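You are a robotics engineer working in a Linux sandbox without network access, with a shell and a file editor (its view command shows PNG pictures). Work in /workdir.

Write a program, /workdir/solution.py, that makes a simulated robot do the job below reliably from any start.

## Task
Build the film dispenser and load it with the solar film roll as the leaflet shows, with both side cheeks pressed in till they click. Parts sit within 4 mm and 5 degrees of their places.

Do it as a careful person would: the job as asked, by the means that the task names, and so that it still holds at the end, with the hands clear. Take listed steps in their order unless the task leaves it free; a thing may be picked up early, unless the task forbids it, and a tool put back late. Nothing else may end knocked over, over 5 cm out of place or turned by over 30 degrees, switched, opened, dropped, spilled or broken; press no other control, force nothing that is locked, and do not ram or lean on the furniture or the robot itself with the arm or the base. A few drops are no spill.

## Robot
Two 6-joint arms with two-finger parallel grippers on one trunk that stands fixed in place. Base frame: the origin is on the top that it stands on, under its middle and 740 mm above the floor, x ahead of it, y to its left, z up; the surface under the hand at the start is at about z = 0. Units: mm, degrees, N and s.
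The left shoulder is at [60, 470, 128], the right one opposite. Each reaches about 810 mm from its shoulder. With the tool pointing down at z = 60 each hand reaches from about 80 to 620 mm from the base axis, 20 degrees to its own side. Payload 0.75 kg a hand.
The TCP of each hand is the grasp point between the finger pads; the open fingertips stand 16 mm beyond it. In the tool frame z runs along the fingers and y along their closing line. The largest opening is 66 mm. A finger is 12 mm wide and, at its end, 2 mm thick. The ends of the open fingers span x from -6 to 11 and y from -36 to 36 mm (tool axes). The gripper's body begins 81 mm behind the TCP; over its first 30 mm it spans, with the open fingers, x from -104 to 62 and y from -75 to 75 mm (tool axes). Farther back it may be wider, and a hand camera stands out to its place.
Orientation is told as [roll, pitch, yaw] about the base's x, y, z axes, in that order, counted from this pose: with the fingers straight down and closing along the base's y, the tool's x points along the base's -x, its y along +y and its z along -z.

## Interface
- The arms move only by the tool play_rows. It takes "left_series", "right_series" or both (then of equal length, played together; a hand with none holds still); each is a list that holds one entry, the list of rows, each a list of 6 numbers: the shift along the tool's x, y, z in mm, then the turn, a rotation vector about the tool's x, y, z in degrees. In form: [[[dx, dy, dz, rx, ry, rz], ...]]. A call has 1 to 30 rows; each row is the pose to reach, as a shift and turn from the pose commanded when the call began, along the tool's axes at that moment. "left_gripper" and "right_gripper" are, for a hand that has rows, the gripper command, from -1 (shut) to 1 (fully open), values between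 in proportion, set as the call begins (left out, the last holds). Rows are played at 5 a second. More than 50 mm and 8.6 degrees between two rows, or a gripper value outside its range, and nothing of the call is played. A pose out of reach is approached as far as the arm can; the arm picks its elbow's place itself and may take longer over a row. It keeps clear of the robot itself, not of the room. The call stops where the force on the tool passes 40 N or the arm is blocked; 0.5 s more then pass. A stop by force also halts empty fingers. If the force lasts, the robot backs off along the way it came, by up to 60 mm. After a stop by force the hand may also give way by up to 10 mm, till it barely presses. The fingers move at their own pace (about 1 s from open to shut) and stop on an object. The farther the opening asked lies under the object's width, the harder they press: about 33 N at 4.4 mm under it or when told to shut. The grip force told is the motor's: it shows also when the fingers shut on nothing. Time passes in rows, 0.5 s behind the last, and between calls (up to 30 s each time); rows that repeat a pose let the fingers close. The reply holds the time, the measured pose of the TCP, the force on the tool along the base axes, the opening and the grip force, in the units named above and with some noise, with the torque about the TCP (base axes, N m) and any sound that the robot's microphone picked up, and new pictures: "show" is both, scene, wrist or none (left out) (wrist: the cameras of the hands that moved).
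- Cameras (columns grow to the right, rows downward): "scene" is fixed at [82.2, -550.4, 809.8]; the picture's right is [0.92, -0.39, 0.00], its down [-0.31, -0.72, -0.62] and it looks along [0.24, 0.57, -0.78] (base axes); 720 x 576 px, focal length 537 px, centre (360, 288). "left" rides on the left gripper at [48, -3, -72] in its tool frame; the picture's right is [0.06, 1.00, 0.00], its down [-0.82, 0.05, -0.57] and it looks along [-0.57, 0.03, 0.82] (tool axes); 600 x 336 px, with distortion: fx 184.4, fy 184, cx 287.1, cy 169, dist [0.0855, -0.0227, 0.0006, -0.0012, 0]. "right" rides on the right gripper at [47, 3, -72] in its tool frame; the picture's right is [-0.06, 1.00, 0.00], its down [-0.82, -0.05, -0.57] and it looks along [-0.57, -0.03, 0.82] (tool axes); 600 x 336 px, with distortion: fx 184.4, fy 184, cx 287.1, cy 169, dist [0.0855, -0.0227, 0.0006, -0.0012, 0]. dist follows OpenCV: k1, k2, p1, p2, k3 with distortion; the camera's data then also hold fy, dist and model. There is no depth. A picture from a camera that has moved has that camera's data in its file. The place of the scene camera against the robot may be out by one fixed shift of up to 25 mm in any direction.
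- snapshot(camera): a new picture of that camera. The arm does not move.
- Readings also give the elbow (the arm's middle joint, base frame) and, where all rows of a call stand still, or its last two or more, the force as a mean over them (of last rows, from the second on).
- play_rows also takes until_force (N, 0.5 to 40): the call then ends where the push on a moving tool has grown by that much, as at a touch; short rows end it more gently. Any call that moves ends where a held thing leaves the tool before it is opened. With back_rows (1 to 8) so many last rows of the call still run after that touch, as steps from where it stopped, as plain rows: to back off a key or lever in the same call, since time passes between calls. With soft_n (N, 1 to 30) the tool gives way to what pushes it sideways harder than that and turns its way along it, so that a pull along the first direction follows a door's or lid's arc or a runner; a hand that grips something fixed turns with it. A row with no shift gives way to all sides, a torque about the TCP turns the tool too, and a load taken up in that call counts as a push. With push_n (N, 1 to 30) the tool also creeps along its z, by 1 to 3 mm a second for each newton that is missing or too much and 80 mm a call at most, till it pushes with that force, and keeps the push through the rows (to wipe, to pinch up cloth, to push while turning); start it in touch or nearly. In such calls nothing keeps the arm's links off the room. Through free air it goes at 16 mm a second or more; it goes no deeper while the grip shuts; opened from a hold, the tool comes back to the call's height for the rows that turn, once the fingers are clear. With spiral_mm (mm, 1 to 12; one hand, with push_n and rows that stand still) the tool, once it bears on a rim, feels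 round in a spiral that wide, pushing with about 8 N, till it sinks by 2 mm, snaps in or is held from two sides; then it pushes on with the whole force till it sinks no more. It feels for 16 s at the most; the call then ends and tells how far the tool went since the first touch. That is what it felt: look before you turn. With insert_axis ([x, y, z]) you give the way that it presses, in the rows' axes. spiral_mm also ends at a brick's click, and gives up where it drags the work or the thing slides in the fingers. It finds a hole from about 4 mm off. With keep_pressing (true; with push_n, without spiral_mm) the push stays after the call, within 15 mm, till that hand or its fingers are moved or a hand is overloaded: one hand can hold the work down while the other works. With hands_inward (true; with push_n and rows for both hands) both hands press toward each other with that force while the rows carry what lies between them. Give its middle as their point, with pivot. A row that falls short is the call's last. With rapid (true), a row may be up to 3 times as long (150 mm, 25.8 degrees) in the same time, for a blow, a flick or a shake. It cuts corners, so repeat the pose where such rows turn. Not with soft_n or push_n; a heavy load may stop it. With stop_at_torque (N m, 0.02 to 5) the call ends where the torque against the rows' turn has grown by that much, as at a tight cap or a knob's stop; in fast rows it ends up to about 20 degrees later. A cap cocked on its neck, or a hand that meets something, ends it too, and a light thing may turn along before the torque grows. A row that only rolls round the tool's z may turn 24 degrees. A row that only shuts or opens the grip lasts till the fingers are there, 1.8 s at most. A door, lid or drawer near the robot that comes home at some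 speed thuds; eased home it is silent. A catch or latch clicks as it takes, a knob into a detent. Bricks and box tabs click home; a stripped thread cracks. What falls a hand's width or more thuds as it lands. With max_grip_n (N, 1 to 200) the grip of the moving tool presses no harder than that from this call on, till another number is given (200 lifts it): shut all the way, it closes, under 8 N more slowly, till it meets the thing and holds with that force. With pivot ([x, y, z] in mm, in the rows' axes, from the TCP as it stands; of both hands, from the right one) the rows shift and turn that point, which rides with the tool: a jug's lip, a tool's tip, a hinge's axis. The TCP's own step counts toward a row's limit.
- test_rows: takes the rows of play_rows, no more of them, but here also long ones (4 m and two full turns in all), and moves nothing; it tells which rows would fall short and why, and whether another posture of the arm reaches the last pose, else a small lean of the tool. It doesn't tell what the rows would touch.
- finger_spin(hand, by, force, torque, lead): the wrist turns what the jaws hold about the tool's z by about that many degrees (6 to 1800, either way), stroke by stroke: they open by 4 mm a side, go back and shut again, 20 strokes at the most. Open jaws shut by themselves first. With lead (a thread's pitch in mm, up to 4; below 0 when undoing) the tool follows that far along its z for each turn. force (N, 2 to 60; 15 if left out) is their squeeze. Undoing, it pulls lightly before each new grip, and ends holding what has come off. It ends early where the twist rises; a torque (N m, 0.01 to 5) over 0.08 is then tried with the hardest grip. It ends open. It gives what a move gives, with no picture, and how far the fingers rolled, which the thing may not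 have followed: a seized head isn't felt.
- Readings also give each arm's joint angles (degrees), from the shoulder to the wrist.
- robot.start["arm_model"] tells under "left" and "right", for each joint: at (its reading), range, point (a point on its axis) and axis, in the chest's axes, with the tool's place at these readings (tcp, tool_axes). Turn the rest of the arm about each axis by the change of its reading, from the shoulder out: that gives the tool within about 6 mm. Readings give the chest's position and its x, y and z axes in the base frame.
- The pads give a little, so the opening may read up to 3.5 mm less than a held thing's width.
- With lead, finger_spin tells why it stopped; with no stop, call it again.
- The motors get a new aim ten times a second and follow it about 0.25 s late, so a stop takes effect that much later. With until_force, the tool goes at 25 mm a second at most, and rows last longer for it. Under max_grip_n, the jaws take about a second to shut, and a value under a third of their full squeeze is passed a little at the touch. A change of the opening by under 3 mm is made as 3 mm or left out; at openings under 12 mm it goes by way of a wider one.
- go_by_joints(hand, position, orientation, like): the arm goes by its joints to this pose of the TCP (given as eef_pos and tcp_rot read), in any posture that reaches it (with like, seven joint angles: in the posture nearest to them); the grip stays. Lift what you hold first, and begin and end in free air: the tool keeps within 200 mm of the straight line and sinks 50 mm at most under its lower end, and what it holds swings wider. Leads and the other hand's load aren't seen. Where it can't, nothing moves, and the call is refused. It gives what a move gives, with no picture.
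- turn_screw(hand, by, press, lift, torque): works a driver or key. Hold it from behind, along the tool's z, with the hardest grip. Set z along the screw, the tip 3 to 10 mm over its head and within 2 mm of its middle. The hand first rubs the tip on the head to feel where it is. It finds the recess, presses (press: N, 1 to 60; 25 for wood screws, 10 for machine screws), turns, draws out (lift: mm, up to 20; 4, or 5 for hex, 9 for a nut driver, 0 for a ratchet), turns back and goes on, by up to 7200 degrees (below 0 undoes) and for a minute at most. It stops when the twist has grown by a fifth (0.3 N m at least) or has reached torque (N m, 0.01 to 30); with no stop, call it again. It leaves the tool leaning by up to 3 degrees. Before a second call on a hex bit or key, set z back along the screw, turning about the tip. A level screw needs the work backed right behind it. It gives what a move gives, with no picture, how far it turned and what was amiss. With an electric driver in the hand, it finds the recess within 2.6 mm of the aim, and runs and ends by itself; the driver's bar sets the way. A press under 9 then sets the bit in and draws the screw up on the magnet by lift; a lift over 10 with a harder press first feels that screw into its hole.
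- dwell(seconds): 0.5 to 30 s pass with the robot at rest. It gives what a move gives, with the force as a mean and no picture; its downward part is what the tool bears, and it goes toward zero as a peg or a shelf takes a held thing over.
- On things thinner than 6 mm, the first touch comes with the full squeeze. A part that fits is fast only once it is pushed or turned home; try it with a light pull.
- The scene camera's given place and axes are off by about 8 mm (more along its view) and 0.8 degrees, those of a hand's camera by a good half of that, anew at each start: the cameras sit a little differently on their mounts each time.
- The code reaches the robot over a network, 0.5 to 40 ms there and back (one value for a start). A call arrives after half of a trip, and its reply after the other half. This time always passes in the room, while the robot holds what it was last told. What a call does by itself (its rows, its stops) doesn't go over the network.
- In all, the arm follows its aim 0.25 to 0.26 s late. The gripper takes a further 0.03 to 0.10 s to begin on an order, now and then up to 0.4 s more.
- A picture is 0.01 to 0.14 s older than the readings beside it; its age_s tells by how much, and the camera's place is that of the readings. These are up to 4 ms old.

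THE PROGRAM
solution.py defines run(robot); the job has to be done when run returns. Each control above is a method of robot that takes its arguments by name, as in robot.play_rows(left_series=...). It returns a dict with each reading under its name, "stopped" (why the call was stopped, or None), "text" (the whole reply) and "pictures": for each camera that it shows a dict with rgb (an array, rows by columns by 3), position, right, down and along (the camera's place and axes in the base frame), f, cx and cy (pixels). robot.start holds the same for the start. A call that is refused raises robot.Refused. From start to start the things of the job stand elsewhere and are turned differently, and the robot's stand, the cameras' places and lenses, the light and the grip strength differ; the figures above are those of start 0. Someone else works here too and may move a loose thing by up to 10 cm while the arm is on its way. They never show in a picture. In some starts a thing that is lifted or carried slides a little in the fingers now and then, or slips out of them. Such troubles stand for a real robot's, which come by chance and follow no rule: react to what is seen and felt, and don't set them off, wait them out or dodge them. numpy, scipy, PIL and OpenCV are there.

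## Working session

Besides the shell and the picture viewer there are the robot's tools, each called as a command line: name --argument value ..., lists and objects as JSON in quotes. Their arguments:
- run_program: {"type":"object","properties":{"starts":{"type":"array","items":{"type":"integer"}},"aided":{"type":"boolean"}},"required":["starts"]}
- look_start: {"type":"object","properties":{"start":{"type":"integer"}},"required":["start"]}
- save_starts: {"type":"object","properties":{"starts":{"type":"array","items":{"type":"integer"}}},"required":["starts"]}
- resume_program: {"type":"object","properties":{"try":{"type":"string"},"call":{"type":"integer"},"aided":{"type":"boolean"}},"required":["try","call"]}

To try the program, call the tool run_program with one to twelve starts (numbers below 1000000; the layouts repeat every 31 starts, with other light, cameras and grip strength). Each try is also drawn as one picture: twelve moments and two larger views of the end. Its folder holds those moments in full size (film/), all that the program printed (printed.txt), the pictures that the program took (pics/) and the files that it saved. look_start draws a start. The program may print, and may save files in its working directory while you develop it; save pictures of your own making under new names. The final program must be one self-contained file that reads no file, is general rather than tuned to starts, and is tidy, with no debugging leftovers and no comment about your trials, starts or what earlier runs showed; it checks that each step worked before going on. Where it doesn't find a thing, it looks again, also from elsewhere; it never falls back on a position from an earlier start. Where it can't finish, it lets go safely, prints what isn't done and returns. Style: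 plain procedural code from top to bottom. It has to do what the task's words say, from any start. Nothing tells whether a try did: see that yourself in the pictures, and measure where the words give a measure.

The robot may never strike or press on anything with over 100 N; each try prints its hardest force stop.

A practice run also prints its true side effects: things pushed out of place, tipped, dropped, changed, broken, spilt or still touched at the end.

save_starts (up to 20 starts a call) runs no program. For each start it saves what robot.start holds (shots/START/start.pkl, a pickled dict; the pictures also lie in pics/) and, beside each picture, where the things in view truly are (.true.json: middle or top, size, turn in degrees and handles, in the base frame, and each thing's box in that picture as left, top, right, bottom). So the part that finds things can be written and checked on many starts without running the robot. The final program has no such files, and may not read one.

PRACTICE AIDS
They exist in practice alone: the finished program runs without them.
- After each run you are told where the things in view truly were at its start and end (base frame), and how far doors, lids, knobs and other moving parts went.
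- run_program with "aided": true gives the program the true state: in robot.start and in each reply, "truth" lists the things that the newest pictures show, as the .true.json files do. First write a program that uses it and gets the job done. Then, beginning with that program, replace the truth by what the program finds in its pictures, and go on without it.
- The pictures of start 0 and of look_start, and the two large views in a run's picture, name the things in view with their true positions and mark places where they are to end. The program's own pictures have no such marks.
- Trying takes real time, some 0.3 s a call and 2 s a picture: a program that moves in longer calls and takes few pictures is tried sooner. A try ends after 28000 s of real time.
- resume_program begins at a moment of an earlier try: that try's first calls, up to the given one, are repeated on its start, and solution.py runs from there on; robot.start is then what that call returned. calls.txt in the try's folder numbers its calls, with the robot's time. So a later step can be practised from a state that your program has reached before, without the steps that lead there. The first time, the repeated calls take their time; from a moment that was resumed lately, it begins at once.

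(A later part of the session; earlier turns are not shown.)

```bash
cd /workdir; mkdir -p tools view; cat > tools/tab.py <<'E'
import json,pickle
for s in range(31):
    th={}
    t=json.load(open(f'shots/{s}/pics/000_scene.true.json'))['things']
    d=pickle.load(open(f'shots/{s}/start.pkl','rb'))
    print(s,'cam',d['pictures']['scene']['position'],d['pictures']['scene']['f'],'L',d['left_eef_pos'],'R',d['right_eef_pos'], d['arm_model']['left']['point'][1], d['chest position'])
    for x in t: print('     ',x['name'][:18].ljust(18),x['centre'],x['size'],x['yaw'],x['tilt'],x['foot_top_z'])
E
python3 tools/tab.py | cut -c1-150
```

```text
0 cam [  82.2 -550.4  809.8] 537.3 L [302.2, 182.7, 255.8] R [329.3, -125.0, 212.0] [60.0, 470.0, 0.0] [0.1, -0.1, 128.1]
      dispenser base     [275.0, -67.0, 12.0] [300.0, 185.0, 23.0] 173.0 0 [0.0, 23.0]
      carrying roller    [218.0, 287.0, 11.0] [276.0, 22.0, 22.0] -92.0 8 [-1.0, 23.0]
      guide roller       [313.0, 300.0, 20.0] [276.0, 22.0, 22.0] -90.0 3 [8.0, 32.0]
      brake roller       [368.0, 300.0, 20.0] [276.0, 22.0, 22.0] -90.0 3 [8.0, 32.0]
      carrying roller    [423.0, 300.0, 20.0] [276.0, 22.0, 22.0] -90.0 3 [8.0, 32.0]
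      solar film roll    [178.0, -311.0, 34.0] [238.0, 54.0, 54.0] 160.0 4 [0.0, 69.0]
      side cheek         [405.0, -275.0, 69.0] [10.0, 150.0, 120.0] -90.0 0 [9.0, 129.0]
      side cheek         [405.0, -345.0, 69.0] [10.0, 150.0, 120.0] -90.0 0 [9.0, 129.0]
      dispenser leaflet  [597.0, -6.0, 133.0] [420.0, 193.0, 265.0] -85.0 0 [0.0, 265.0]
1 cam [-226.  -659.  1155.3] 791.3 L [378.1, 175.1, 210.8] R [324.1, -137.9, 211.2] [60.0, 470.0, 0.0] [0.0, 0.1, 128.2]
      dispenser base     [369.0, -68.0, 12.0] [300.0, 185.0, 23.0] -86.0 0 [0.0, 23.0]
      carrying roller    [151.0, 168.0, 11.0] [276.0, 22.0, 22.0] -116.0 22 [-3.0, 25.0]
      guide roller       [363.0, 250.0, 20.0] [276.0, 22.0, 22.0] -90.0 3 [8.0, 32.0]
      brake roller       [418.0, 250.0, 20.0] [276.0, 22.0, 22.0] -90.0 3 [8.0, 32.0]
      carrying roller    [581.0, 291.0, 11.0] [276.0, 22.0, 22.0] -104.0 22 [-3.0, 25.0]
      solar film roll    [295.0, -380.0, 36.0] [238.0, 54.0, 54.0] -90.0 0 [9.0, 63.0]
      side cheek         [455.0, -325.0, 69.0] [10.0, 150.0, 120.0] -90.0 0 [9.0, 129.0]
      side cheek         [455.0, -395.0, 69.0] [10.0, 150.0, 120.0] -90.0 0 [9.0, 129.0]
      dispenser leaflet  [667.0, -77.0, 133.0] [420.0, 193.0, 265.0] -88.0 0 [0.0, 265.0]
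2 cam [-124.1 -533.7  829.1] 696.6 L [312.3, 164.5, 254.3] R [326.6, -132.4, 256.7] [60.0, 470.0, 0.0] [-0.0, -0.2, 128.0]
      dispenser base     [334.0, -65.0, 12.0] [300.0, 185.0, 23.0] 20.0 0 [0.0, 23.0]
      carrying roller    [146.0, 220.0, 11.0] [276.0, 22.0, 22.0] -58.0 22 [-3.0, 25.0]
      guide roller       [363.0, 250.0, 20.0] [276.0, 22.0, 22.0] -90.0 3 [8.0, 32.0]
      brake roller       [418.0, 250.0, 20.0] [276.0, 22.0, 22.0] -90.0 3 [8.0, 32.0]
      carrying roller    [473.0, 250.0, 20.0] [276.0, 22.0, 22.0] -90.0 3 [8.0, 32.0]
      solar film roll    [295.0, -380.0, 36.0] [238.0, 54.0, 54.0] -90.0 0 [9.0, 63.0]
      side cheek         [455.0, -325.0, 69.0] [10.0, 150.0, 120.0] -90.0 0 [9.0, 129.0]
      side cheek         [455.0, -395.0, 69.0] [10.0, 150.0, 120.0] -90.0 0 [9.0, 129.0]
      dispenser leaflet  [654.0, -83.0, 133.0] [420.0, 193.0, 265.0] -88.0 0 [0.0, 265.0]
3 cam [-196.2 -595.7 1095.6] 783.2 L [369.4, 331.7, 234.4] R [288.9, 4.2, 210.1] [60.0, 470.0, 0.0] [-0.1, 0.1, 128.0]
      dispenser base     [210.0, 1.0, 12.0] [300.0, 185.0, 23.0] 88.0 0 [0.0, 23.0]
      carrying roller    [208.0, 350.0, 20.0] [276.0, 22.0, 22.0] -90.0 3 [8.0, 32.0]
      guide roller       [263.0, 350.0, 20.0] [276.0, 22.0, 22.0] -90.0 3 [8.0, 32.0]
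      brake roller       [445.0, 310.0, 11.0] [276.0, 22.0, 22.0] -91.0 22 [-3.0, 25.0]
      carrying roller    [373.0, 350.0, 20.0] [276.0, 22.0, 22.0] -90.0 3 [8.0, 32.0]
      solar film roll    [121.0, -264.0, 34.0] [238.0, 54.0, 54.0] 7.0 3 [0.0, 68.0]
      side cheek         [355.0, -225.0, 69.0] [10.0, 150.0, 120.0] -90.0 0 [9.0, 129.0]
      side cheek         [355.0, -295.0, 69.0] [10.0, 150.0, 120.0] -90.0 0 [9.0, 129.0]
      dispenser leaflet  [575.0, 15.0, 133.0] [420.0, 193.0, 265.0] -91.0 0 [0.0, 265.0]
      roller wax tub     [600.0, 580.0, 45.0] [99.0, 99.0, 90.0] -72.0 0 [0.0, 90.0]
4 cam [  2.9 439.  917.9] 732.6 L [315.2, 159.2, 265.1] R [372.9, -185.9, 212.6] [60.0, 470.0, 0.0] [0.2, 0.3, 128.1]
      dispenser base     [374.0, -94.0, 12.0] [300.0, 185.0, 23.0] -96.0 0 [0.0, 23.0]
      carrying roller    [154.0, 234.0, 11.0] [276.0, 22.0, 22.0] 99.0 22 [-3.0, 25.0]
      guide roller       [363.0, 250.0, 20.0] [276.0, 22.0, 22.0] -90.0 3 [8.0, 32.0]
      brake roller       [418.0, 250.0, 20.0] [276.0, 22.0, 22.0] -90.0 3 [8.0, 32.0]
      carrying roller    [473.0, 250.0, 20.0] [276.0, 22.0, 22.0] -90.0 3 [8.0, 32.0]
      solar film roll    [512.0, -472.0, 27.0] [238.0, 54.0, 54.0] -9.0 0 [0.0, 54.0]
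      side cheek         [455.0, -325.0, 69.0] [10.0, 150.0, 120.0] -90.0 0 [9.0, 129.0]
      side cheek         [455.0, -395.0, 69.0] [10.0, 150.0, 120.0] -90.0 0 [9.0, 129.0]
      dispenser leaflet  [635.0, 12.0, 133.0] [420.0, 193.0, 265.0] -79.0 0 [0.0, 265.0]
5 cam [-307.7  923.7 1395.9] 791.3 L [330.8, 121.2, 212.0] R [330.1, -124.2, 212.5] [60.0, 470.0, 0.0] [-0.1, -0.0, 128.1]
      dispenser base     [363.0, -103.0, 12.0] [300.0, 185.0, 23.0] -84.0 0 [0.0, 23.0]
      carrying roller    [184.0, 156.0, 11.0] [276.0, 22.0, 22.0] 93.0 22 [-3.0, 25.0]
      guide roller       [363.0, 250.0, 20.0] [276.0, 22.0, 22.0] -90.0 3 [8.0, 32.0]
      brake roller       [418.0, 250.0, 20.0] [276.0, 22.0, 22.0] -90.0 3 [8.0, 32.0]
      carrying roller    [547.0, 282.0, 11.0] [276.0, 22.0, 22.0] 101.0 22 [-3.0, 25.0]
      solar film roll    [126.0, -153.0, 27.0] [238.0, 54.0, 54.0] 108.0 0 [0.0, 54.0]
      side cheek         [455.0, -325.0, 69.0] [10.0, 150.0, 120.0] -90.0 0 [9.0, 129.0]
      side cheek         [455.0, -395.0, 69.0] [10.0, 150.0, 120.0] -90.0 0 [9.0, 129.0]
      dispenser leaflet  [664.0, -104.0, 133.0] [420.0, 193.0, 265.0] -92.0 0 [0.0, 265.0]
6 cam [ -326.6 -1014.4  1343.1] 791.3 L [319.2, 150.5, 234.6] R [395.6, -469.8, 228.2] [60.0, 470.0, 0.0] [0.2, -0.0, 127.9]
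      dispenser base     [412.0, -75.0, 12.0] [300.0, 185.0, 23.0] -86.0 0 [0.0, 23.0]
      carrying roller    [193.0, 128.0, 11.0] [276.0, 22.0, 22.0] -76.0 22 [-3.0, 25.0]
      guide roller       [363.0, 250.0, 20.0] [276.0, 22.0, 22.0] -90.0 3 [8.0, 32.0]
      brake roller       [418.0, 250.0, 20.0] [276.0, 22.0, 22.0] -90.0 3 [8.0, 32.0]
      carrying roller    [522.0, 305.0, 16.0] [276.0, 22.0, 22.0] 71.0 5 [-2.0, 34.0]
      solar film roll    [197.0, -350.0, 33.0] [238.0, 54.0, 54.0] 175.0 3 [0.0, 66.0]
      side cheek         [455.0, -325.0, 69.0] [10.0, 150.0, 120.0] -90.0 0 [9.0, 129.0]
      side cheek         [455.0, -395.0, 69.0] [10.0, 150.0, 120.0] -90.0 0 [9.0, 129.0]
      core plug box      [710.0, -590.0, 26.0] [130.0, 75.0, 52.0] -99.0 0 [0.0, 52.0]
      dispenser leaflet  [648.0, -110.0, 133.0] [420.0, 193.0, 265.0] -91.0 0 [0.0, 265.0]
7 cam [-490.9 -926.4 1390.7] 791.3 L [340.2, 90.6, 211.4] R [297.8, -190.9, 284.4] [60.0, 470.0, 0.0] [0.1, 0.0, 127.9]
      dispenser base     [297.0, -133.0, 12.0] [300.0, 185.0, 23.0] 161.0 0 [0.0, 23.0]
      carrying roller    [258.0, 200.0, 20.0] [276.0, 22.0, 22.0] -90.0 3 [8.0, 32.0]
      guide roller       [313.0, 200.0, 20.0] [276.0, 22.0, 22.0] -90.0 3 [8.0, 32.0]
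      brake roller       [368.0, 200.0, 20.0] [276.0, 22.0, 22.0] -90.0 3 [8.0, 32.0]
      carrying roller    [423.0, 200.0, 20.0] [276.0, 22.0, 22.0] -90.0 3 [8.0, 32.0]
      solar film roll    [245.0, -430.0, 36.0] [238.0, 54.0, 54.0] -90.0 0 [9.0, 63.0]
      side cheek         [405.0, -375.0, 69.0] [10.0, 150.0, 120.0] -90.0 0 [9.0, 129.0]
      side cheek         [405.0, -445.0, 69.0] [10.0, 150.0, 120.0] -90.0 0 [9.0, 129.0]
      dispenser leaflet  [609.0, -128.0, 133.0] [420.0, 193.0, 265.0] -94.0 0 [0.0, 265.0]
8 cam [ -259.6 -1020.1  1268.6] 791.3 L [312.8, 163.2, 261.4] R [319.7, -149.1, 251.5] [60.0, 470.0, 0.0] [-0.2, 0.0, 128.0]
      dispenser base     [331.0, -12.0, 12.0] [300.0, 185.0, 23.0] -93.0 0 [0.0, 23.0]
      carrying roller    [113.0, 101.0, 11.0] [276.0, 22.0, 22.0] -93.0 22 [-3.0, 25.0]
      guide roller       [313.0, 300.0, 20.0] [276.0, 22.0, 22.0] -90.0 3 [8.0, 32.0]
      brake roller       [500.0, 301.0, 17.0] [276.0, 22.0, 22.0] 0.0 8 [-2.0, 37.0]
      carrying roller    [471.0, 116.0, 11.0] [276.0, 22.0, 22.0] 85.0 22 [-3.0, 25.0]
      solar film roll    [40.0, -211.0, 27.0] [238.0, 54.0, 54.0] -81.0 0 [0.0, 54.0]
      side cheek         [405.0, -275.0, 69.0] [10.0, 150.0, 120.0] -90.0 0 [9.0, 129.0]
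      side cheek         [405.0, -345.0, 69.0] [10.0, 150.0, 120.0] -90.0 0 [9.0, 129.0]
      dispenser leaflet  [621.0, 2.0, 133.0] [420.0, 193.0, 265.0] -89.0 0 [0.0, 265.0]
9 cam [-404.   904.1 1407.8] 791.3 L [348.4, 52.5, 210.7] R [286.5, -206.6, 281.5] [60.0, 470.0, 0.0] [0.1, 0.2, 127.9]
      dispenser base     [305.0, -125.0, 12.0] [300.0, 185.0, 23.0] 3.0 0 [0.0, 23.0]
      carrying roller    [91.0, 190.0, 11.0] [276.0, 22.0, 22.0] -93.0 22 [-3.0, 25.0]
      guide roller       [307.0, 3.0, 11.0] [276.0, 22.0, 22.0] 179.0 22 [-3.0, 25.0]
      brake roller       [368.0, 200.0, 20.0] [276.0, 22.0, 22.0] -90.0 3 [8.0, 32.0]
      carrying roller    [551.0, 275.0, 11.0] [276.0, 22.0, 22.0] 91.0 22 [-3.0, 25.0]
      solar film roll    [245.0, -430.0, 36.0] [238.0, 54.0, 54.0] -90.0 0 [9.0, 63.0]
      side cheek         [405.0, -375.0, 69.0] [10.0, 150.0, 120.0] -90.0 0 [9.0, 129.0]
      side cheek         [405.0, -445.0, 69.0] [10.0, 150.0, 120.0] -90.0 0 [9.0, 129.0]
      dispenser leaflet  [608.0, -101.0, 133.0] [420.0, 193.0, 265.0] -86.0 0 [0.0, 265.0]
10 cam [ 81.7 551.4 863. ] 685.2 L [331.5, 119.0, 212.2] R [374.7, -183.4, 212.5] [60.0, 470.0, 0.0] [0.1, -0.2, 127.8]
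      dispenser base     [328.0, -116.0, 12.0] [300.0, 185.0, 23.0] 172.0 0 [0.0, 23.0]
      carrying roller    [104.0, 244.0, 11.0] [276.0, 22.0, 22.0] -113.0 22 [-3.0, 25.0]
      guide roller       [363.0, 250.0, 20.0] [276.0, 22.0, 22.0] -90.0 3 [8.0, 32.0]
      brake roller       [418.0, 250.0, 20.0] [276.0, 22.0, 22.0] -90.0 3 [8.0, 32.0]
      carrying roller    [528.0, 222.0, 11.0] [276.0, 22.0, 22.0] -89.0 22 [-3.0, 25.0]
      solar film roll    [199.0, -334.0, 33.0] [238.0, 54.0, 54.0] 167.0 3 [0.0, 66.0]
      side cheek         [455.0, -325.0, 69.0] [10.0, 150.0, 120.0] -90.0 0 [9.0, 129.0]
      side cheek         [455.0, -395.0, 69.0] [10.0, 150.0, 120.0] -90.0 0 [9.0, 129.0]
      dispenser leaflet  [664.0, 33.0, 133.0] [420.0, 193.0, 265.0] -91.0 0 [0.0, 265.0]
11 cam [-468.7 1143.9 1043. ] 791.3 L [342.5, 79.6, 211.3] R [314.2, -161.1, 278.8] [60.0, 470.0, 0.0] [-0.2, 0.2, 127.9]
      dispenser base     [234.0, -96.0, 12.0] [300.0, 185.0, 23.0] 173.0 0 [0.0, 23.0]
      carrying roller    [100.0, 174.0, 11.0] [276.0, 22.0, 22.0] -84.0 22 [-3.0, 25.0]
      guide roller       [313.0, 200.0, 20.0] [276.0, 22.0, 22.0] -90.0 3 [8.0, 32.0]
      brake roller       [368.0, 200.0, 20.0] [276.0, 22.0, 22.0] -90.0 3 [8.0, 32.0]
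      carrying roller    [423.0, 200.0, 20.0] [276.0, 22.0, 22.0] -90.0 3 [8.0, 32.0]
      solar film roll    [301.0, -284.0, 27.0] [238.0, 54.0, 54.0] 8.0 0 [0.0, 54.0]
      side cheek         [405.0, -375.0, 69.0] [10.0, 150.0, 120.0] -90.0 0 [9.0, 129.0]
      side cheek         [405.0, -445.0, 69.0] [10.0, 150.0, 120.0] -90.0 0 [9.0, 129.0]
      dispenser leaflet  [555.0, -55.0, 133.0] [420.0, 193.0, 265.0] -91.0 0 [0.0, 265.0]
12 cam [ -23.4 -534.7  974.5] 685.8 L [325.3, 262.5, 286.2] R [341.1, -89.7, 211.7] [60.0, 470.0, 0.0] [-0.0, -0.1, 128.0]
      dispenser base     [260.0, -44.0, 12.0] [300.0, 185.0, 23.0] -163.0 0 [0.0, 23.0]
      carrying roller    [108.0, 220.0, 11.0] [276.0, 22.0, 22.0] 150.0 22 [-3.0, 25.0]
      guide roller       [313.0, 300.0, 20.0] [276.0, 22.0, 22.0] -90.0 3 [8.0, 32.0]
      brake roller       [368.0, 300.0, 20.0] [276.0, 22.0, 22.0] -90.0 3 [8.0, 32.0]
      carrying roller    [552.0, 391.0, 11.0] [276.0, 22.0, 22.0] -90.0 151 [-4.0, 26.0]
      solar film roll    [425.0, -446.0, 27.0] [238.0, 54.0, 54.0] -6.0 0 [0.0, 54.0]
      side cheek         [405.0, -275.0, 69.0] [10.0, 150.0, 120.0] -90.0 0 [9.0, 129.0]
      side cheek         [405.0, -345.0, 69.0] [10.0, 150.0, 120.0] -90.0 0 [9.0, 129.0]
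      dispenser leaflet  [590.0, 17.0, 133.0] [420.0, 193.0, 265.0] -84.0 0 [0.0, 265.0]
13 cam [-363.3 1135.  1241.2] 791.3 L [332.7, 116.3, 211.8] R [325.3, -136.9, 257.2] [60.0, 470.0, 0.0] [0.1, -0.1, 128.2]
      dispenser base     [246.0, -91.0, 12.0] [300.0, 185.0, 23.0] -60.0 0 [0.0, 23.0]
      carrying roller    [97.0, 263.0, 16.0] [276.0, 22.0, 22.0] 144.0 91 [-1.0, 32.0]
      guide roller       [263.0, 250.0, 20.0] [276.0, 22.0, 22.0] -90.0 3 [8.0, 32.0]
      brake roller       [318.0, 250.0, 20.0] [276.0, 22.0, 22.0] -90.0 3 [8.0, 32.0]
      carrying roller    [373.0, 250.0, 20.0] [276.0, 22.0, 22.0] -90.0 3 [8.0, 32.0]
      solar film roll    [365.0, -512.0, 27.0] [238.0, 54.0, 54.0] 177.0 0 [0.0, 54.0]
      side cheek         [355.0, -325.0, 69.0] [10.0, 150.0, 120.0] -90.0 0 [9.0, 129.0]
      side cheek         [355.0, -395.0, 69.0] [10.0, 150.0, 120.0] -90.0 0 [9.0, 129.0]
      dispenser leaflet  [555.0, -67.0, 133.0] [420.0, 193.0, 265.0] -87.0 0 [0.0, 265.0]
14 cam [ 143.1 -818.2  348.1] 717.4 L [325.8, 262.7, 287.8] R [347.2, -62.4, 211.1] [60.0, 470.0, 0.0] [-0.2, -0.0, 127.9]
      dispenser base     [241.0, -30.0, 12.0] [300.0, 185.0, 23.0] 87.0 0 [0.0, 23.0]
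      carrying roller    [258.0, 300.0, 20.0] [276.0, 22.0, 22.0] -90.0 3 [8.0, 32.0]
      guide roller       [314.0, 398.0, 20.0] [276.0, 22.0, 22.0] -93.0 8 [8.0, 32.0]
      brake roller       [368.0, 300.0, 20.0] [276.0, 22.0, 22.0] -90.0 3 [8.0, 32.0]
      carrying roller    [523.0, 336.0, 16.0] [276.0, 22.0, 22.0] -134.0 85 [-2.0, 33.0]
      solar film roll    [172.0, -314.0, 34.0] [238.0, 54.0, 54.0] -24.0 4 [-1.0, 68.0]
      side cheek         [405.0, -275.0, 69.0] [10.0, 150.0, 120.0] -90.0 0 [9.0, 129.0]
      side cheek         [405.0, -345.0, 69.0] [10.0, 150.0, 120.0] -90.0 0 [9.0, 129.0]
      dispenser leaflet  [589.0, -16.0, 133.0] [420.0, 193.0, 265.0] -84.0 0 [0.0, 265.0]
15 cam [ 44.9 612.5 796.8] 642.5 L [346.6, 61.3, 211.4] R [395.6, -296.9, 212.6] [60.0, 470.0, 0.0] [-0.1, -0.1, 127.8]
      dispenser base     [298.0, -184.0, 12.0] [300.0, 185.0, 23.0] -7.0 0 [0.0, 23.0]
      carrying roller    [172.0, 144.0, 11.0] [276.0, 22.0, 22.0] -78.0 22 [-3.0, 25.0]
      guide roller       [313.0, 200.0, 20.0] [276.0, 22.0, 22.0] -90.0 3 [8.0, 32.0]
      brake roller       [368.0, 200.0, 20.0] [276.0, 22.0, 22.0] -90.0 3 [8.0, 32.0]
      carrying roller    [491.0, 260.0, 11.0] [276.0, 22.0, 22.0] -86.0 8 [-1.0, 23.0]
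      solar film roll    [245.0, -430.0, 36.0] [238.0, 54.0, 54.0] -90.0 0 [9.0, 63.0]
      side cheek         [405.0, -375.0, 69.0] [10.0, 150.0, 120.0] -90.0 0 [9.0, 129.0]
      side cheek         [405.0, -445.0, 69.0] [10.0, 150.0, 120.0] -90.0 0 [9.0, 129.0]
      dispenser leaflet  [612.0, -121.0, 133.0] [420.0, 193.0, 265.0] -90.0 0 [0.0, 265.0]
16 cam [ -375.8 -1042.6  1342.6] 791.3 L [328.4, 130.2, 266.1] R [396.4, -469.2, 261.4] [60.0, 470.0, 0.0] [-0.0, -0.0, 128.1]
      dispenser base     [321.0, -77.0, 12.0] [300.0, 185.0, 23.0] -76.0 0 [0.0, 23.0]
      carrying roller    [54.0, 219.0, 11.0] [276.0, 22.0, 22.0] 78.0 22 [-3.0, 25.0]
      guide roller       [313.0, 250.0, 20.0] [276.0, 22.0, 22.0] -90.0 3 [8.0, 32.0]
      brake roller       [368.0, 250.0, 20.0] [276.0, 22.0, 22.0] -90.0 3 [8.0, 32.0]
      carrying roller    [423.0, 250.0, 20.0] [276.0, 22.0, 22.0] -90.0 3 [8.0, 32.0]
      solar film roll    [163.0, -346.0, 33.0] [238.0, 54.0, 54.0] -7.0 3 [0.0, 67.0]
      side cheek         [405.0, -325.0, 69.0] [10.0, 150.0, 120.0] -90.0 0 [9.0, 129.0]
      side cheek         [405.0, -395.0, 69.0] [10.0, 150.0, 120.0] -90.0 0 [9.0, 129.0]
      core plug box      [660.0, -590.0, 26.0] [130.0, 75.0, 52.0] -99.0 0 [0.0, 52.0]
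      dispenser leaflet  [593.0, -87.0, 133.0] [420.0, 193.0, 265.0] -88.0 0 [0.0, 265.0]
17 cam [-306.7  603.4  636.9] 712.3 L [321.0, 147.3, 284.0] R [322.2, -143.7, 241.4] [60.0, 470.0, 0.0] [-0.1, 0.1, 128.2]
      dispenser base     [269.0, -50.0, 12.0] [300.0, 185.0, 23.0] -170.0 0 [0.0, 23.0]
      carrying roller    [308.0, 250.0, 20.0] [276.0, 22.0, 22.0] -90.0 3 [8.0, 32.0]
      guide roller       [103.0, 200.0, 11.0] [276.0, 22.0, 22.0] 127.0 22 [-3.0, 25.0]
      brake roller       [418.0, 250.0, 20.0] [276.0, 22.0, 22.0] -90.0 3 [8.0, 32.0]
      carrying roller    [473.0, 250.0, 20.0] [276.0, 22.0, 22.0] -90.0 3 [8.0, 32.0]
      solar film roll    [266.0, -350.0, 36.0] [238.0, 54.0, 54.0] -5.0 30 [-1.0, 73.0]
      side cheek         [455.0, -325.0, 69.0] [10.0, 150.0, 120.0] -90.0 0 [9.0, 129.0]
      side cheek         [456.0, -395.0, 69.0] [10.0, 150.0, 120.0] -90.0 0 [9.0, 129.0]
      dispenser leaflet  [638.0, -25.0, 133.0] [420.0, 193.0, 265.0] -80.0 0 [0.0, 265.0]
18 cam [ -78.4 -588.1  719.2] 659.6 L [306.6, 174.7, 270.8] R [330.8, -121.7, 211.9] [60.0, 470.0, 0.0] [0.1, -0.2, 128.1]
      dispenser base     [309.0, -25.0, 12.0] [300.0, 185.0, 23.0] -176.0 0 [0.0, 23.0]
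      carrying roller    [175.0, 219.0, 11.0] [276.0, 22.0, 22.0] -118.0 22 [-3.0, 25.0]
      guide roller       [363.0, 250.0, 20.0] [276.0, 22.0, 22.0] -90.0 3 [8.0, 32.0]
      brake roller       [418.0, 250.0, 20.0] [276.0, 22.0, 22.0] -90.0 3 [8.0, 32.0]
      carrying roller    [473.0, 250.0, 20.0] [276.0, 22.0, 22.0] -90.0 3 [8.0, 32.0]
      solar film roll    [202.0, -346.0, 33.0] [238.0, 54.0, 54.0] 172.0 3 [0.0, 66.0]
      side cheek         [455.0, -325.0, 69.0] [10.0, 150.0, 120.0] -90.0 0 [9.0, 129.0]
      side cheek         [455.0, -395.0, 69.0] [10.0, 150.0, 120.0] -90.0 0 [9.0, 129.0]
      dispenser leaflet  [630.0, -67.0, 133.0] [420.0, 193.0, 265.0] -93.0 0 [0.0, 265.0]
19 cam [-561.  1127.4 1038.8] 791.3 L [380.7, 169.8, 212.0] R [328.4, -128.1, 211.1] [60.0, 470.0, 0.0] [-0.0, -0.0, 128.1]
      dispenser base     [250.0, -70.0, 12.0] [300.0, 185.0, 23.0] 4.0 0 [0.0, 23.0]
      carrying roller    [147.0, 229.0, 11.0] [276.0, 22.0, 22.0] 110.0 22 [-3.0, 25.0]
      guide roller       [313.0, 250.0, 20.0] [276.0, 22.0, 22.0] -90.0 3 [8.0, 32.0]
      brake roller       [368.0, 250.0, 20.0] [276.0, 22.0, 22.0] -90.0 3 [8.0, 32.0]
      carrying roller    [474.0, 224.0, 11.0] [276.0, 22.0, 22.0] 90.0 22 [-3.0, 25.0]
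      solar film roll    [340.0, -531.0, 27.0] [238.0, 54.0, 54.0] 4.0 0 [0.0, 54.0]
      side cheek         [405.0, -325.0, 69.0] [10.0, 150.0, 120.0] -90.0 0 [9.0, 129.0]
      side cheek         [405.0, -395.0, 69.0] [10.0, 150.0, 120.0] -90.0 0 [9.0, 129.0]
      dispenser leaflet  [616.0, -36.0, 133.0] [420.0, 193.0, 265.0] -92.0 0 [0.0, 265.0]
      roller wax tub     [650.0, 480.0, 45.0] [99.0, 99.0, 90.0] -72.0 0 [0.0, 90.0]
20 cam [-85.9 619.6 705.7] 628.7 L [287.4, 23.9, 257.9] R [274.3, -223.4, 309.3] [60.0, 470.0, 0.0] [-0.1, -0.1, 128.1]
      dispenser base     [338.0, -128.0, 12.0] [300.0, 185.0, 23.0] -86.0 0 [0.0, 23.0]
      carrying roller    [71.0, 222.0, 11.0] [276.0, 22.0, 22.0] 74.0 22 [-3.0, 25.0]
      guide roller       [174.0, -164.0, 11.0] [276.0, 22.0, 22.0] 94.0 22 [-3.0, 25.0]
      brake roller       [368.0, 200.0, 20.0] [276.0, 22.0, 22.0] -90.0 3 [8.0, 32.0]
      carrying roller    [423.0, 200.0, 20.0] [276.0, 22.0, 22.0] -90.0 3 [8.0, 32.0]
      solar film roll    [245.0, -430.0, 36.0] [238.0, 54.0, 54.0] -90.0 0 [9.0, 63.0]
      side cheek         [405.0, -375.0, 69.0] [10.0, 150.0, 120.0] -90.0 0 [9.0, 129.0]
      side cheek         [405.0, -445.0, 69.0] [10.0, 150.0, 120.0] -90.0 0 [9.0, 129.0]
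      dispenser leaflet  [595.0, -57.0, 133.0] [420.0, 193.0, 265.0] -83.0 0 [0.0, 265.0]
21 cam [  38.7 -486.7  876. ] 621.6 L [379.1, 172.6, 212.1] R [335.7, -106.8, 211.6] [60.0, 470.0, 0.0] [-0.1, -0.1, 127.9]
      dispenser base     [255.0, -68.0, 12.0] [300.0, 185.0, 23.0] 11.0 0 [0.0, 23.0]
      carrying roller    [120.0, 231.0, 11.0] [276.0, 22.0, 22.0] -91.0 22 [-3.0, 25.0]
      guide roller       [487.0, 142.0, 11.0] [276.0, 22.0, 22.0] -92.0 22 [-3.0, 25.0]
      brake roller       [368.0, 300.0, 20.0] [276.0, 22.0, 22.0] -90.0 3 [8.0, 32.0]
      carrying roller    [423.0, 300.0, 20.0] [276.0, 22.0, 22.0] -90.0 3 [8.0, 32.0]
      solar film roll    [151.0, -294.0, 33.0] [238.0, 54.0, 54.0] -41.0 110 [-7.0, 73.0]
      side cheek         [405.0, -275.0, 69.0] [10.0, 150.0, 120.0] -90.0 0 [9.0, 129.0]
      side cheek         [405.0, -345.0, 69.0] [10.0, 150.0, 120.0] -90.0 0 [9.0, 129.0]
      dispenser leaflet  [614.0, -36.0, 133.0] [420.0, 193.0, 265.0] -91.0 0 [0.0, 265.0]
22 cam [-102.2 -559.4  939.8] 671.3 L [349.0, 47.7, 210.7] R [341.6, -240.0, 268.3] [60.0, 470.0, 0.0] [0.0, -0.1, 128.0]
      dispenser base     [256.0, -196.0, 12.0] [300.0, 185.0, 23.0] -173.0 0 [0.0, 23.0]
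      carrying roller    [129.0, 153.0, 11.0] [276.0, 22.0, 22.0] 99.0 22 [-3.0, 25.0]
      guide roller       [313.0, 200.0, 20.0] [276.0, 22.0, 22.0] -90.0 3 [8.0, 32.0]
      brake roller       [368.0, 200.0, 20.0] [276.0, 22.0, 22.0] -90.0 3 [8.0, 32.0]
      carrying roller    [423.0, 200.0, 20.0] [276.0, 22.0, 22.0] -90.0 3 [8.0, 32.0]
      solar film roll    [292.0, -586.0, 27.0] [238.0, 54.0, 54.0] 179.0 0 [0.0, 54.0]
      side cheek         [405.0, -375.0, 69.0] [10.0, 150.0, 120.0] -90.0 0 [9.0, 129.0]
      side cheek         [405.0, -445.0, 69.0] [10.0, 150.0, 120.0] -90.0 0 [9.0, 129.0]
      dispenser leaflet  [606.0, -159.0, 133.0] [420.0, 193.0, 265.0] -86.0 0 [0.0, 265.0]
23 cam [-296.5 -396.1  971.2] 761.8 L [298.4, 444.5, 264.2] R [395.3, -469.1, 203.6] [60.0, 470.0, 0.0] [0.0, -0.0, 127.9]
      dispenser base     [308.0, 116.0, 12.0] [300.0, 185.0, 23.0] -85.0 0 [0.0, 23.0]
      carrying roller    [12.0, 200.0, 11.0] [276.0, 22.0, 22.0] -40.0 22 [-3.0, 25.0]
      guide roller       [263.0, 450.0, 20.0] [276.0, 22.0, 22.0] -90.0 3 [8.0, 32.0]
      brake roller       [318.0, 450.0, 20.0] [276.0, 22.0, 22.0] -90.0 3 [8.0, 32.0]
      carrying roller    [487.0, 508.0, 11.0] [276.0, 22.0, 22.0] 95.0 22 [-3.0, 25.0]
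      solar film roll    [195.0, -180.0, 36.0] [238.0, 54.0, 54.0] -90.0 0 [9.0, 63.0]
      side cheek         [355.0, -125.0, 69.0] [10.0, 150.0, 120.0] -90.0 0 [9.0, 129.0]
      side cheek         [355.0, -195.0, 69.0] [10.0, 150.0, 120.0] -90.0 0 [9.0, 129.0]
      core plug box      [610.0, -390.0, 26.0] [130.0, 75.0, 52.0] -99.0 0 [0.0, 52.0]
      dispenser leaflet  [557.0, 139.0, 133.0] [420.0, 193.0, 265.0] -91.0 0 [0.0, 265.0]
      roller wax tub     [600.0, 680.0, 45.0] [99.0, 99.0, 90.0] -72.0 0 [0.0, 90.0]
24 cam [-565.5  899.1 1259. ] 791.3 L [328.6, 127.6, 212.3] R [315.1, -159.7, 248.9] [60.0, 470.0, 0.0] [0.2, -0.1, 128.0]
      dispenser base     [402.0, -114.0, 12.0] [300.0, 185.0, 23.0] 108.0 0 [0.0, 23.0]
      carrying roller    [308.0, 250.0, 20.0] [276.0, 22.0, 22.0] -90.0 3 [8.0, 32.0]
      guide roller       [363.0, 250.0, 20.0] [276.0, 22.0, 22.0] -90.0 3 [8.0, 32.0]
      brake roller       [126.0, 146.0, 11.0] [276.0, 22.0, 22.0] 110.0 22 [-3.0, 25.0]
      carrying roller    [473.0, 250.0, 20.0] [276.0, 22.0, 22.0] -90.0 3 [8.0, 32.0]
      solar film roll    [115.0, -302.0, 27.0] [238.0, 54.0, 54.0] -19.0 0 [0.0, 54.0]
      side cheek         [455.0, -325.0, 69.0] [10.0, 150.0, 120.0] -90.0 0 [9.0, 129.0]
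      side cheek         [455.0, -395.0, 69.0] [10.0, 150.0, 120.0] -90.0 0 [9.0, 129.0]
      dispenser leaflet  [661.0, -137.0, 133.0] [420.0, 193.0, 265.0] -91.0 0 [0.0, 265.0]
25 cam [ -27.6 -700.1 1154.8] 791.3 L [332.1, 116.9, 211.1] R [327.8, -128.0, 210.9] [60.0, 470.0, 0.0] [-0.1, 0.2, 128.0]
      dispenser base     [317.0, -20.0, 12.0] [300.0, 185.0, 23.0] -90.0 0 [0.0, 23.0]
      carrying roller    [156.0, 283.0, 16.0] [276.0, 22.0, 22.0] -13.0 113 [-4.0, 37.0]
      guide roller       [148.0, 79.0, 11.0] [276.0, 22.0, 22.0] -71.0 22 [-3.0, 25.0]
      brake roller       [368.0, 300.0, 20.0] [276.0, 22.0, 22.0] -90.0 3 [8.0, 32.0]
      carrying roller    [462.0, 218.0, 11.0] [276.0, 22.0, 22.0] 82.0 22 [-3.0, 25.0]
      solar film roll    [152.0, -192.0, 27.0] [238.0, 54.0, 54.0] -179.0 48 [-11.0, 65.0]
      side cheek         [405.0, -275.0, 69.0] [10.0, 150.0, 120.0] -90.0 0 [9.0, 129.0]
      side cheek         [405.0, -345.0, 69.0] [10.0, 150.0, 120.0] -90.0 0 [9.0, 129.0]
      dispenser leaflet  [618.0, -22.0, 133.0] [420.0, 193.0, 265.0] -87.0 0 [0.0, 265.0]
26 cam [-423.1 -925.3 1503.5] 791.3 L [366.8, 197.2, 212.5] R [339.9, -92.7, 211.8] [60.0, 470.0, 0.0] [0.1, 0.0, 128.1]
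      dispenser base     [326.0, -50.0, 12.0] [300.0, 185.0, 23.0] 4.0 0 [0.0, 23.0]
      carrying roller    [61.0, 205.0, 11.0] [276.0, 22.0, 22.0] 48.0 22 [-3.0, 25.0]
      guide roller       [313.0, 300.0, 20.0] [276.0, 22.0, 22.0] -90.0 3 [8.0, 32.0]
      brake roller       [368.0, 300.0, 20.0] [276.0, 22.0, 22.0] -90.0 3 [8.0, 32.0]
      carrying roller    [493.0, 352.0, 11.0] [276.0, 22.0, 22.0] 105.0 22 [-3.0, 25.0]
      solar film roll    [432.0, -439.0, 27.0] [238.0, 54.0, 54.0] 7.0 0 [0.0, 54.0]
      side cheek         [405.0, -275.0, 69.0] [10.0, 150.0, 120.0] -90.0 0 [9.0, 129.0]
      side cheek         [405.0, -345.0, 69.0] [10.0, 150.0, 120.0] -90.0 0 [9.0, 129.0]
      dispenser leaflet  [613.0, -25.0, 133.0] [420.0, 193.0, 265.0] -90.0 0 [0.0, 265.0]
27 cam [-271.2  712.5 1026.2] 791.3 L [321.9, 143.2, 212.1] R [336.8, -102.6, 211.8] [60.0, 470.0, 0.0] [-0.1, 0.1, 127.9]
      dispenser base     [327.0, -70.0, 12.0] [300.0, 185.0, 23.0] 34.0 0 [0.0, 23.0]
      carrying roller    [158.0, 247.0, 11.0] [276.0, 22.0, 22.0] 62.0 22 [-3.0, 25.0]
      guide roller       [363.0, 250.0, 20.0] [276.0, 22.0, 22.0] -90.0 3 [8.0, 32.0]
      brake roller       [418.0, 250.0, 20.0] [276.0, 22.0, 22.0] -90.0 3 [8.0, 32.0]
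      carrying roller    [564.0, 284.0, 16.0] [276.0, 22.0, 22.0] -131.0 70 [-4.0, 35.0]
      solar film roll    [295.0, -380.0, 36.0] [238.0, 54.0, 54.0] -90.0 0 [9.0, 63.0]
      side cheek         [455.0, -325.0, 69.0] [10.0, 150.0, 120.0] -90.0 0 [9.0, 129.0]
      side cheek         [455.0, -395.0, 69.0] [10.0, 150.0, 120.0] -90.0 0 [9.0, 129.0]
      dispenser leaflet  [656.0, -83.0, 133.0] [420.0, 193.0, 265.0] -86.0 0 [0.0, 265.0]
28 cam [ -35.6  718.7 1176.9] 791.3 L [369.9, 192.2, 211.6] R [314.4, -161.4, 284.2] [60.0, 470.0, 0.0] [0.0, -0.1, 128.0]
      dispenser base     [351.0, -106.0, 12.0] [300.0, 185.0, 23.0] -88.0 0 [0.0, 23.0]
      carrying roller    [308.0, 250.0, 20.0] [276.0, 22.0, 22.0] -90.0 3 [8.0, 32.0]
      guide roller       [185.0, 287.0, 11.0] [276.0, 22.0, 22.0] -105.0 22 [-3.0, 25.0]
      brake roller       [418.0, 250.0, 20.0] [276.0, 22.0, 22.0] -90.0 3 [8.0, 32.0]
      carrying roller    [532.0, 282.0, 16.0] [276.0, 22.0, 22.0] -63.0 4 [-1.0, 34.0]
      solar film roll    [153.0, -265.0, 27.0] [238.0, 54.0, 54.0] 35.0 135 [-11.0, 65.0]
      side cheek         [455.0, -325.0, 69.0] [10.0, 150.0, 120.0] -90.0 0 [9.0, 129.0]
      side cheek         [455.0, -395.0, 69.0] [10.0, 150.0, 120.0] -90.0 0 [9.0, 129.0]
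      dispenser leaflet  [667.0, -87.0, 133.0] [420.0, 193.0, 265.0] -91.0 0 [0.0, 265.0]
29 cam [-498.4 1097.4 1083.1] 791.3 L [330.7, 120.8, 211.7] R [366.6, -198.7, 212.6] [60.0, 470.0, 0.0] [-0.0, -0.1, 128.0]
      dispenser base     [322.0, -70.0, 12.0] [300.0, 185.0, 23.0] -87.0 0 [0.0, 23.0]
      carrying roller    [180.0, 265.0, 11.0] [276.0, 22.0, 22.0] 87.0 8 [-1.0, 23.0]
      guide roller       [492.0, -60.0, 11.0] [276.0, 22.0, 22.0] -95.0 22 [-3.0, 25.0]
      brake roller       [418.0, 250.0, 20.0] [276.0, 22.0, 22.0] -90.0 3 [8.0, 32.0]
      carrying roller    [473.0, 250.0, 20.0] [276.0, 22.0, 22.0] -90.0 3 [8.0, 32.0]
      solar film roll    [295.0, -380.0, 36.0] [238.0, 54.0, 54.0] -90.0 0 [9.0, 63.0]
      side cheek         [455.0, -325.0, 69.0] [10.0, 150.0, 120.0] -90.0 0 [9.0, 129.0]
      side cheek         [455.0, -395.0, 69.0] [10.0, 150.0, 120.0] -90.0 0 [9.0, 129.0]
      dispenser leaflet  [663.0, -48.0, 133.0] [420.0, 193.0, 265.0] -89.0 0 [0.0, 265.0]
30 cam [-37.5 864.  382.9] 787.4 L [305.8, 177.6, 253.7] R [334.9, -109.2, 211.5] [60.0, 470.0, 0.0] [0.0, -0.1, 128.1]
      dispenser base     [443.0, -27.0, 12.0] [300.0, 185.0, 23.0] 90.0 0 [0.0, 23.0]
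      carrying roller    [265.0, 377.0, 11.0] [276.0, 22.0, 22.0] 85.0 8 [-1.0, 23.0]
      guide roller       [363.0, 350.0, 20.0] [276.0, 22.0, 22.0] -90.0 3 [8.0, 32.0]
      brake roller       [418.0, 350.0, 20.0] [276.0, 22.0, 22.0] -90.0 3 [8.0, 32.0]
      carrying roller    [508.0, 277.0, 11.0] [276.0, 22.0, 22.0] 88.0 22 [-3.0, 25.0]
      solar film roll    [221.0, -280.0, 34.0] [238.0, 54.0, 54.0] 18.0 61 [-9.0, 77.0]
      side cheek         [455.0, -225.0, 69.0] [10.0, 150.0, 120.0] -90.0 0 [9.0, 129.0]
      side cheek         [455.0, -295.0, 69.0] [10.0, 150.0, 120.0] -90.0 0 [9.0, 129.0]
      dispenser leaflet  [663.0, 21.0, 133.0] [420.0, 193.0, 265.0] -86.0 0 [0.0, 265.0]
```

```bash
cd /workdir; cat > tools/mont.py <<'E'
import pickle,numpy as np,cv2
for k in range(6):
    ims=[]
    for s in range(k*6,k*6+6):
        if s>30: ims.append(np.zeros((576,720,3),np.uint8)); continue
        d=pickle.load(open(f'shots/{s}/start.pkl','rb'))
        im=d['pictures']['scene']['rgb'][:,:,::-1].copy()
        cv2.putText(im,str(s),(10,30),0,1,(0,0,255),2)
        ims.append(im)
    cv2.imwrite(f'view/m{k}.png',np.vstack([np.hstack(ims[:3]),np.hstack(ims[3:])]))
E
python3 tools/mont.py
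```

```text
(no output)
```

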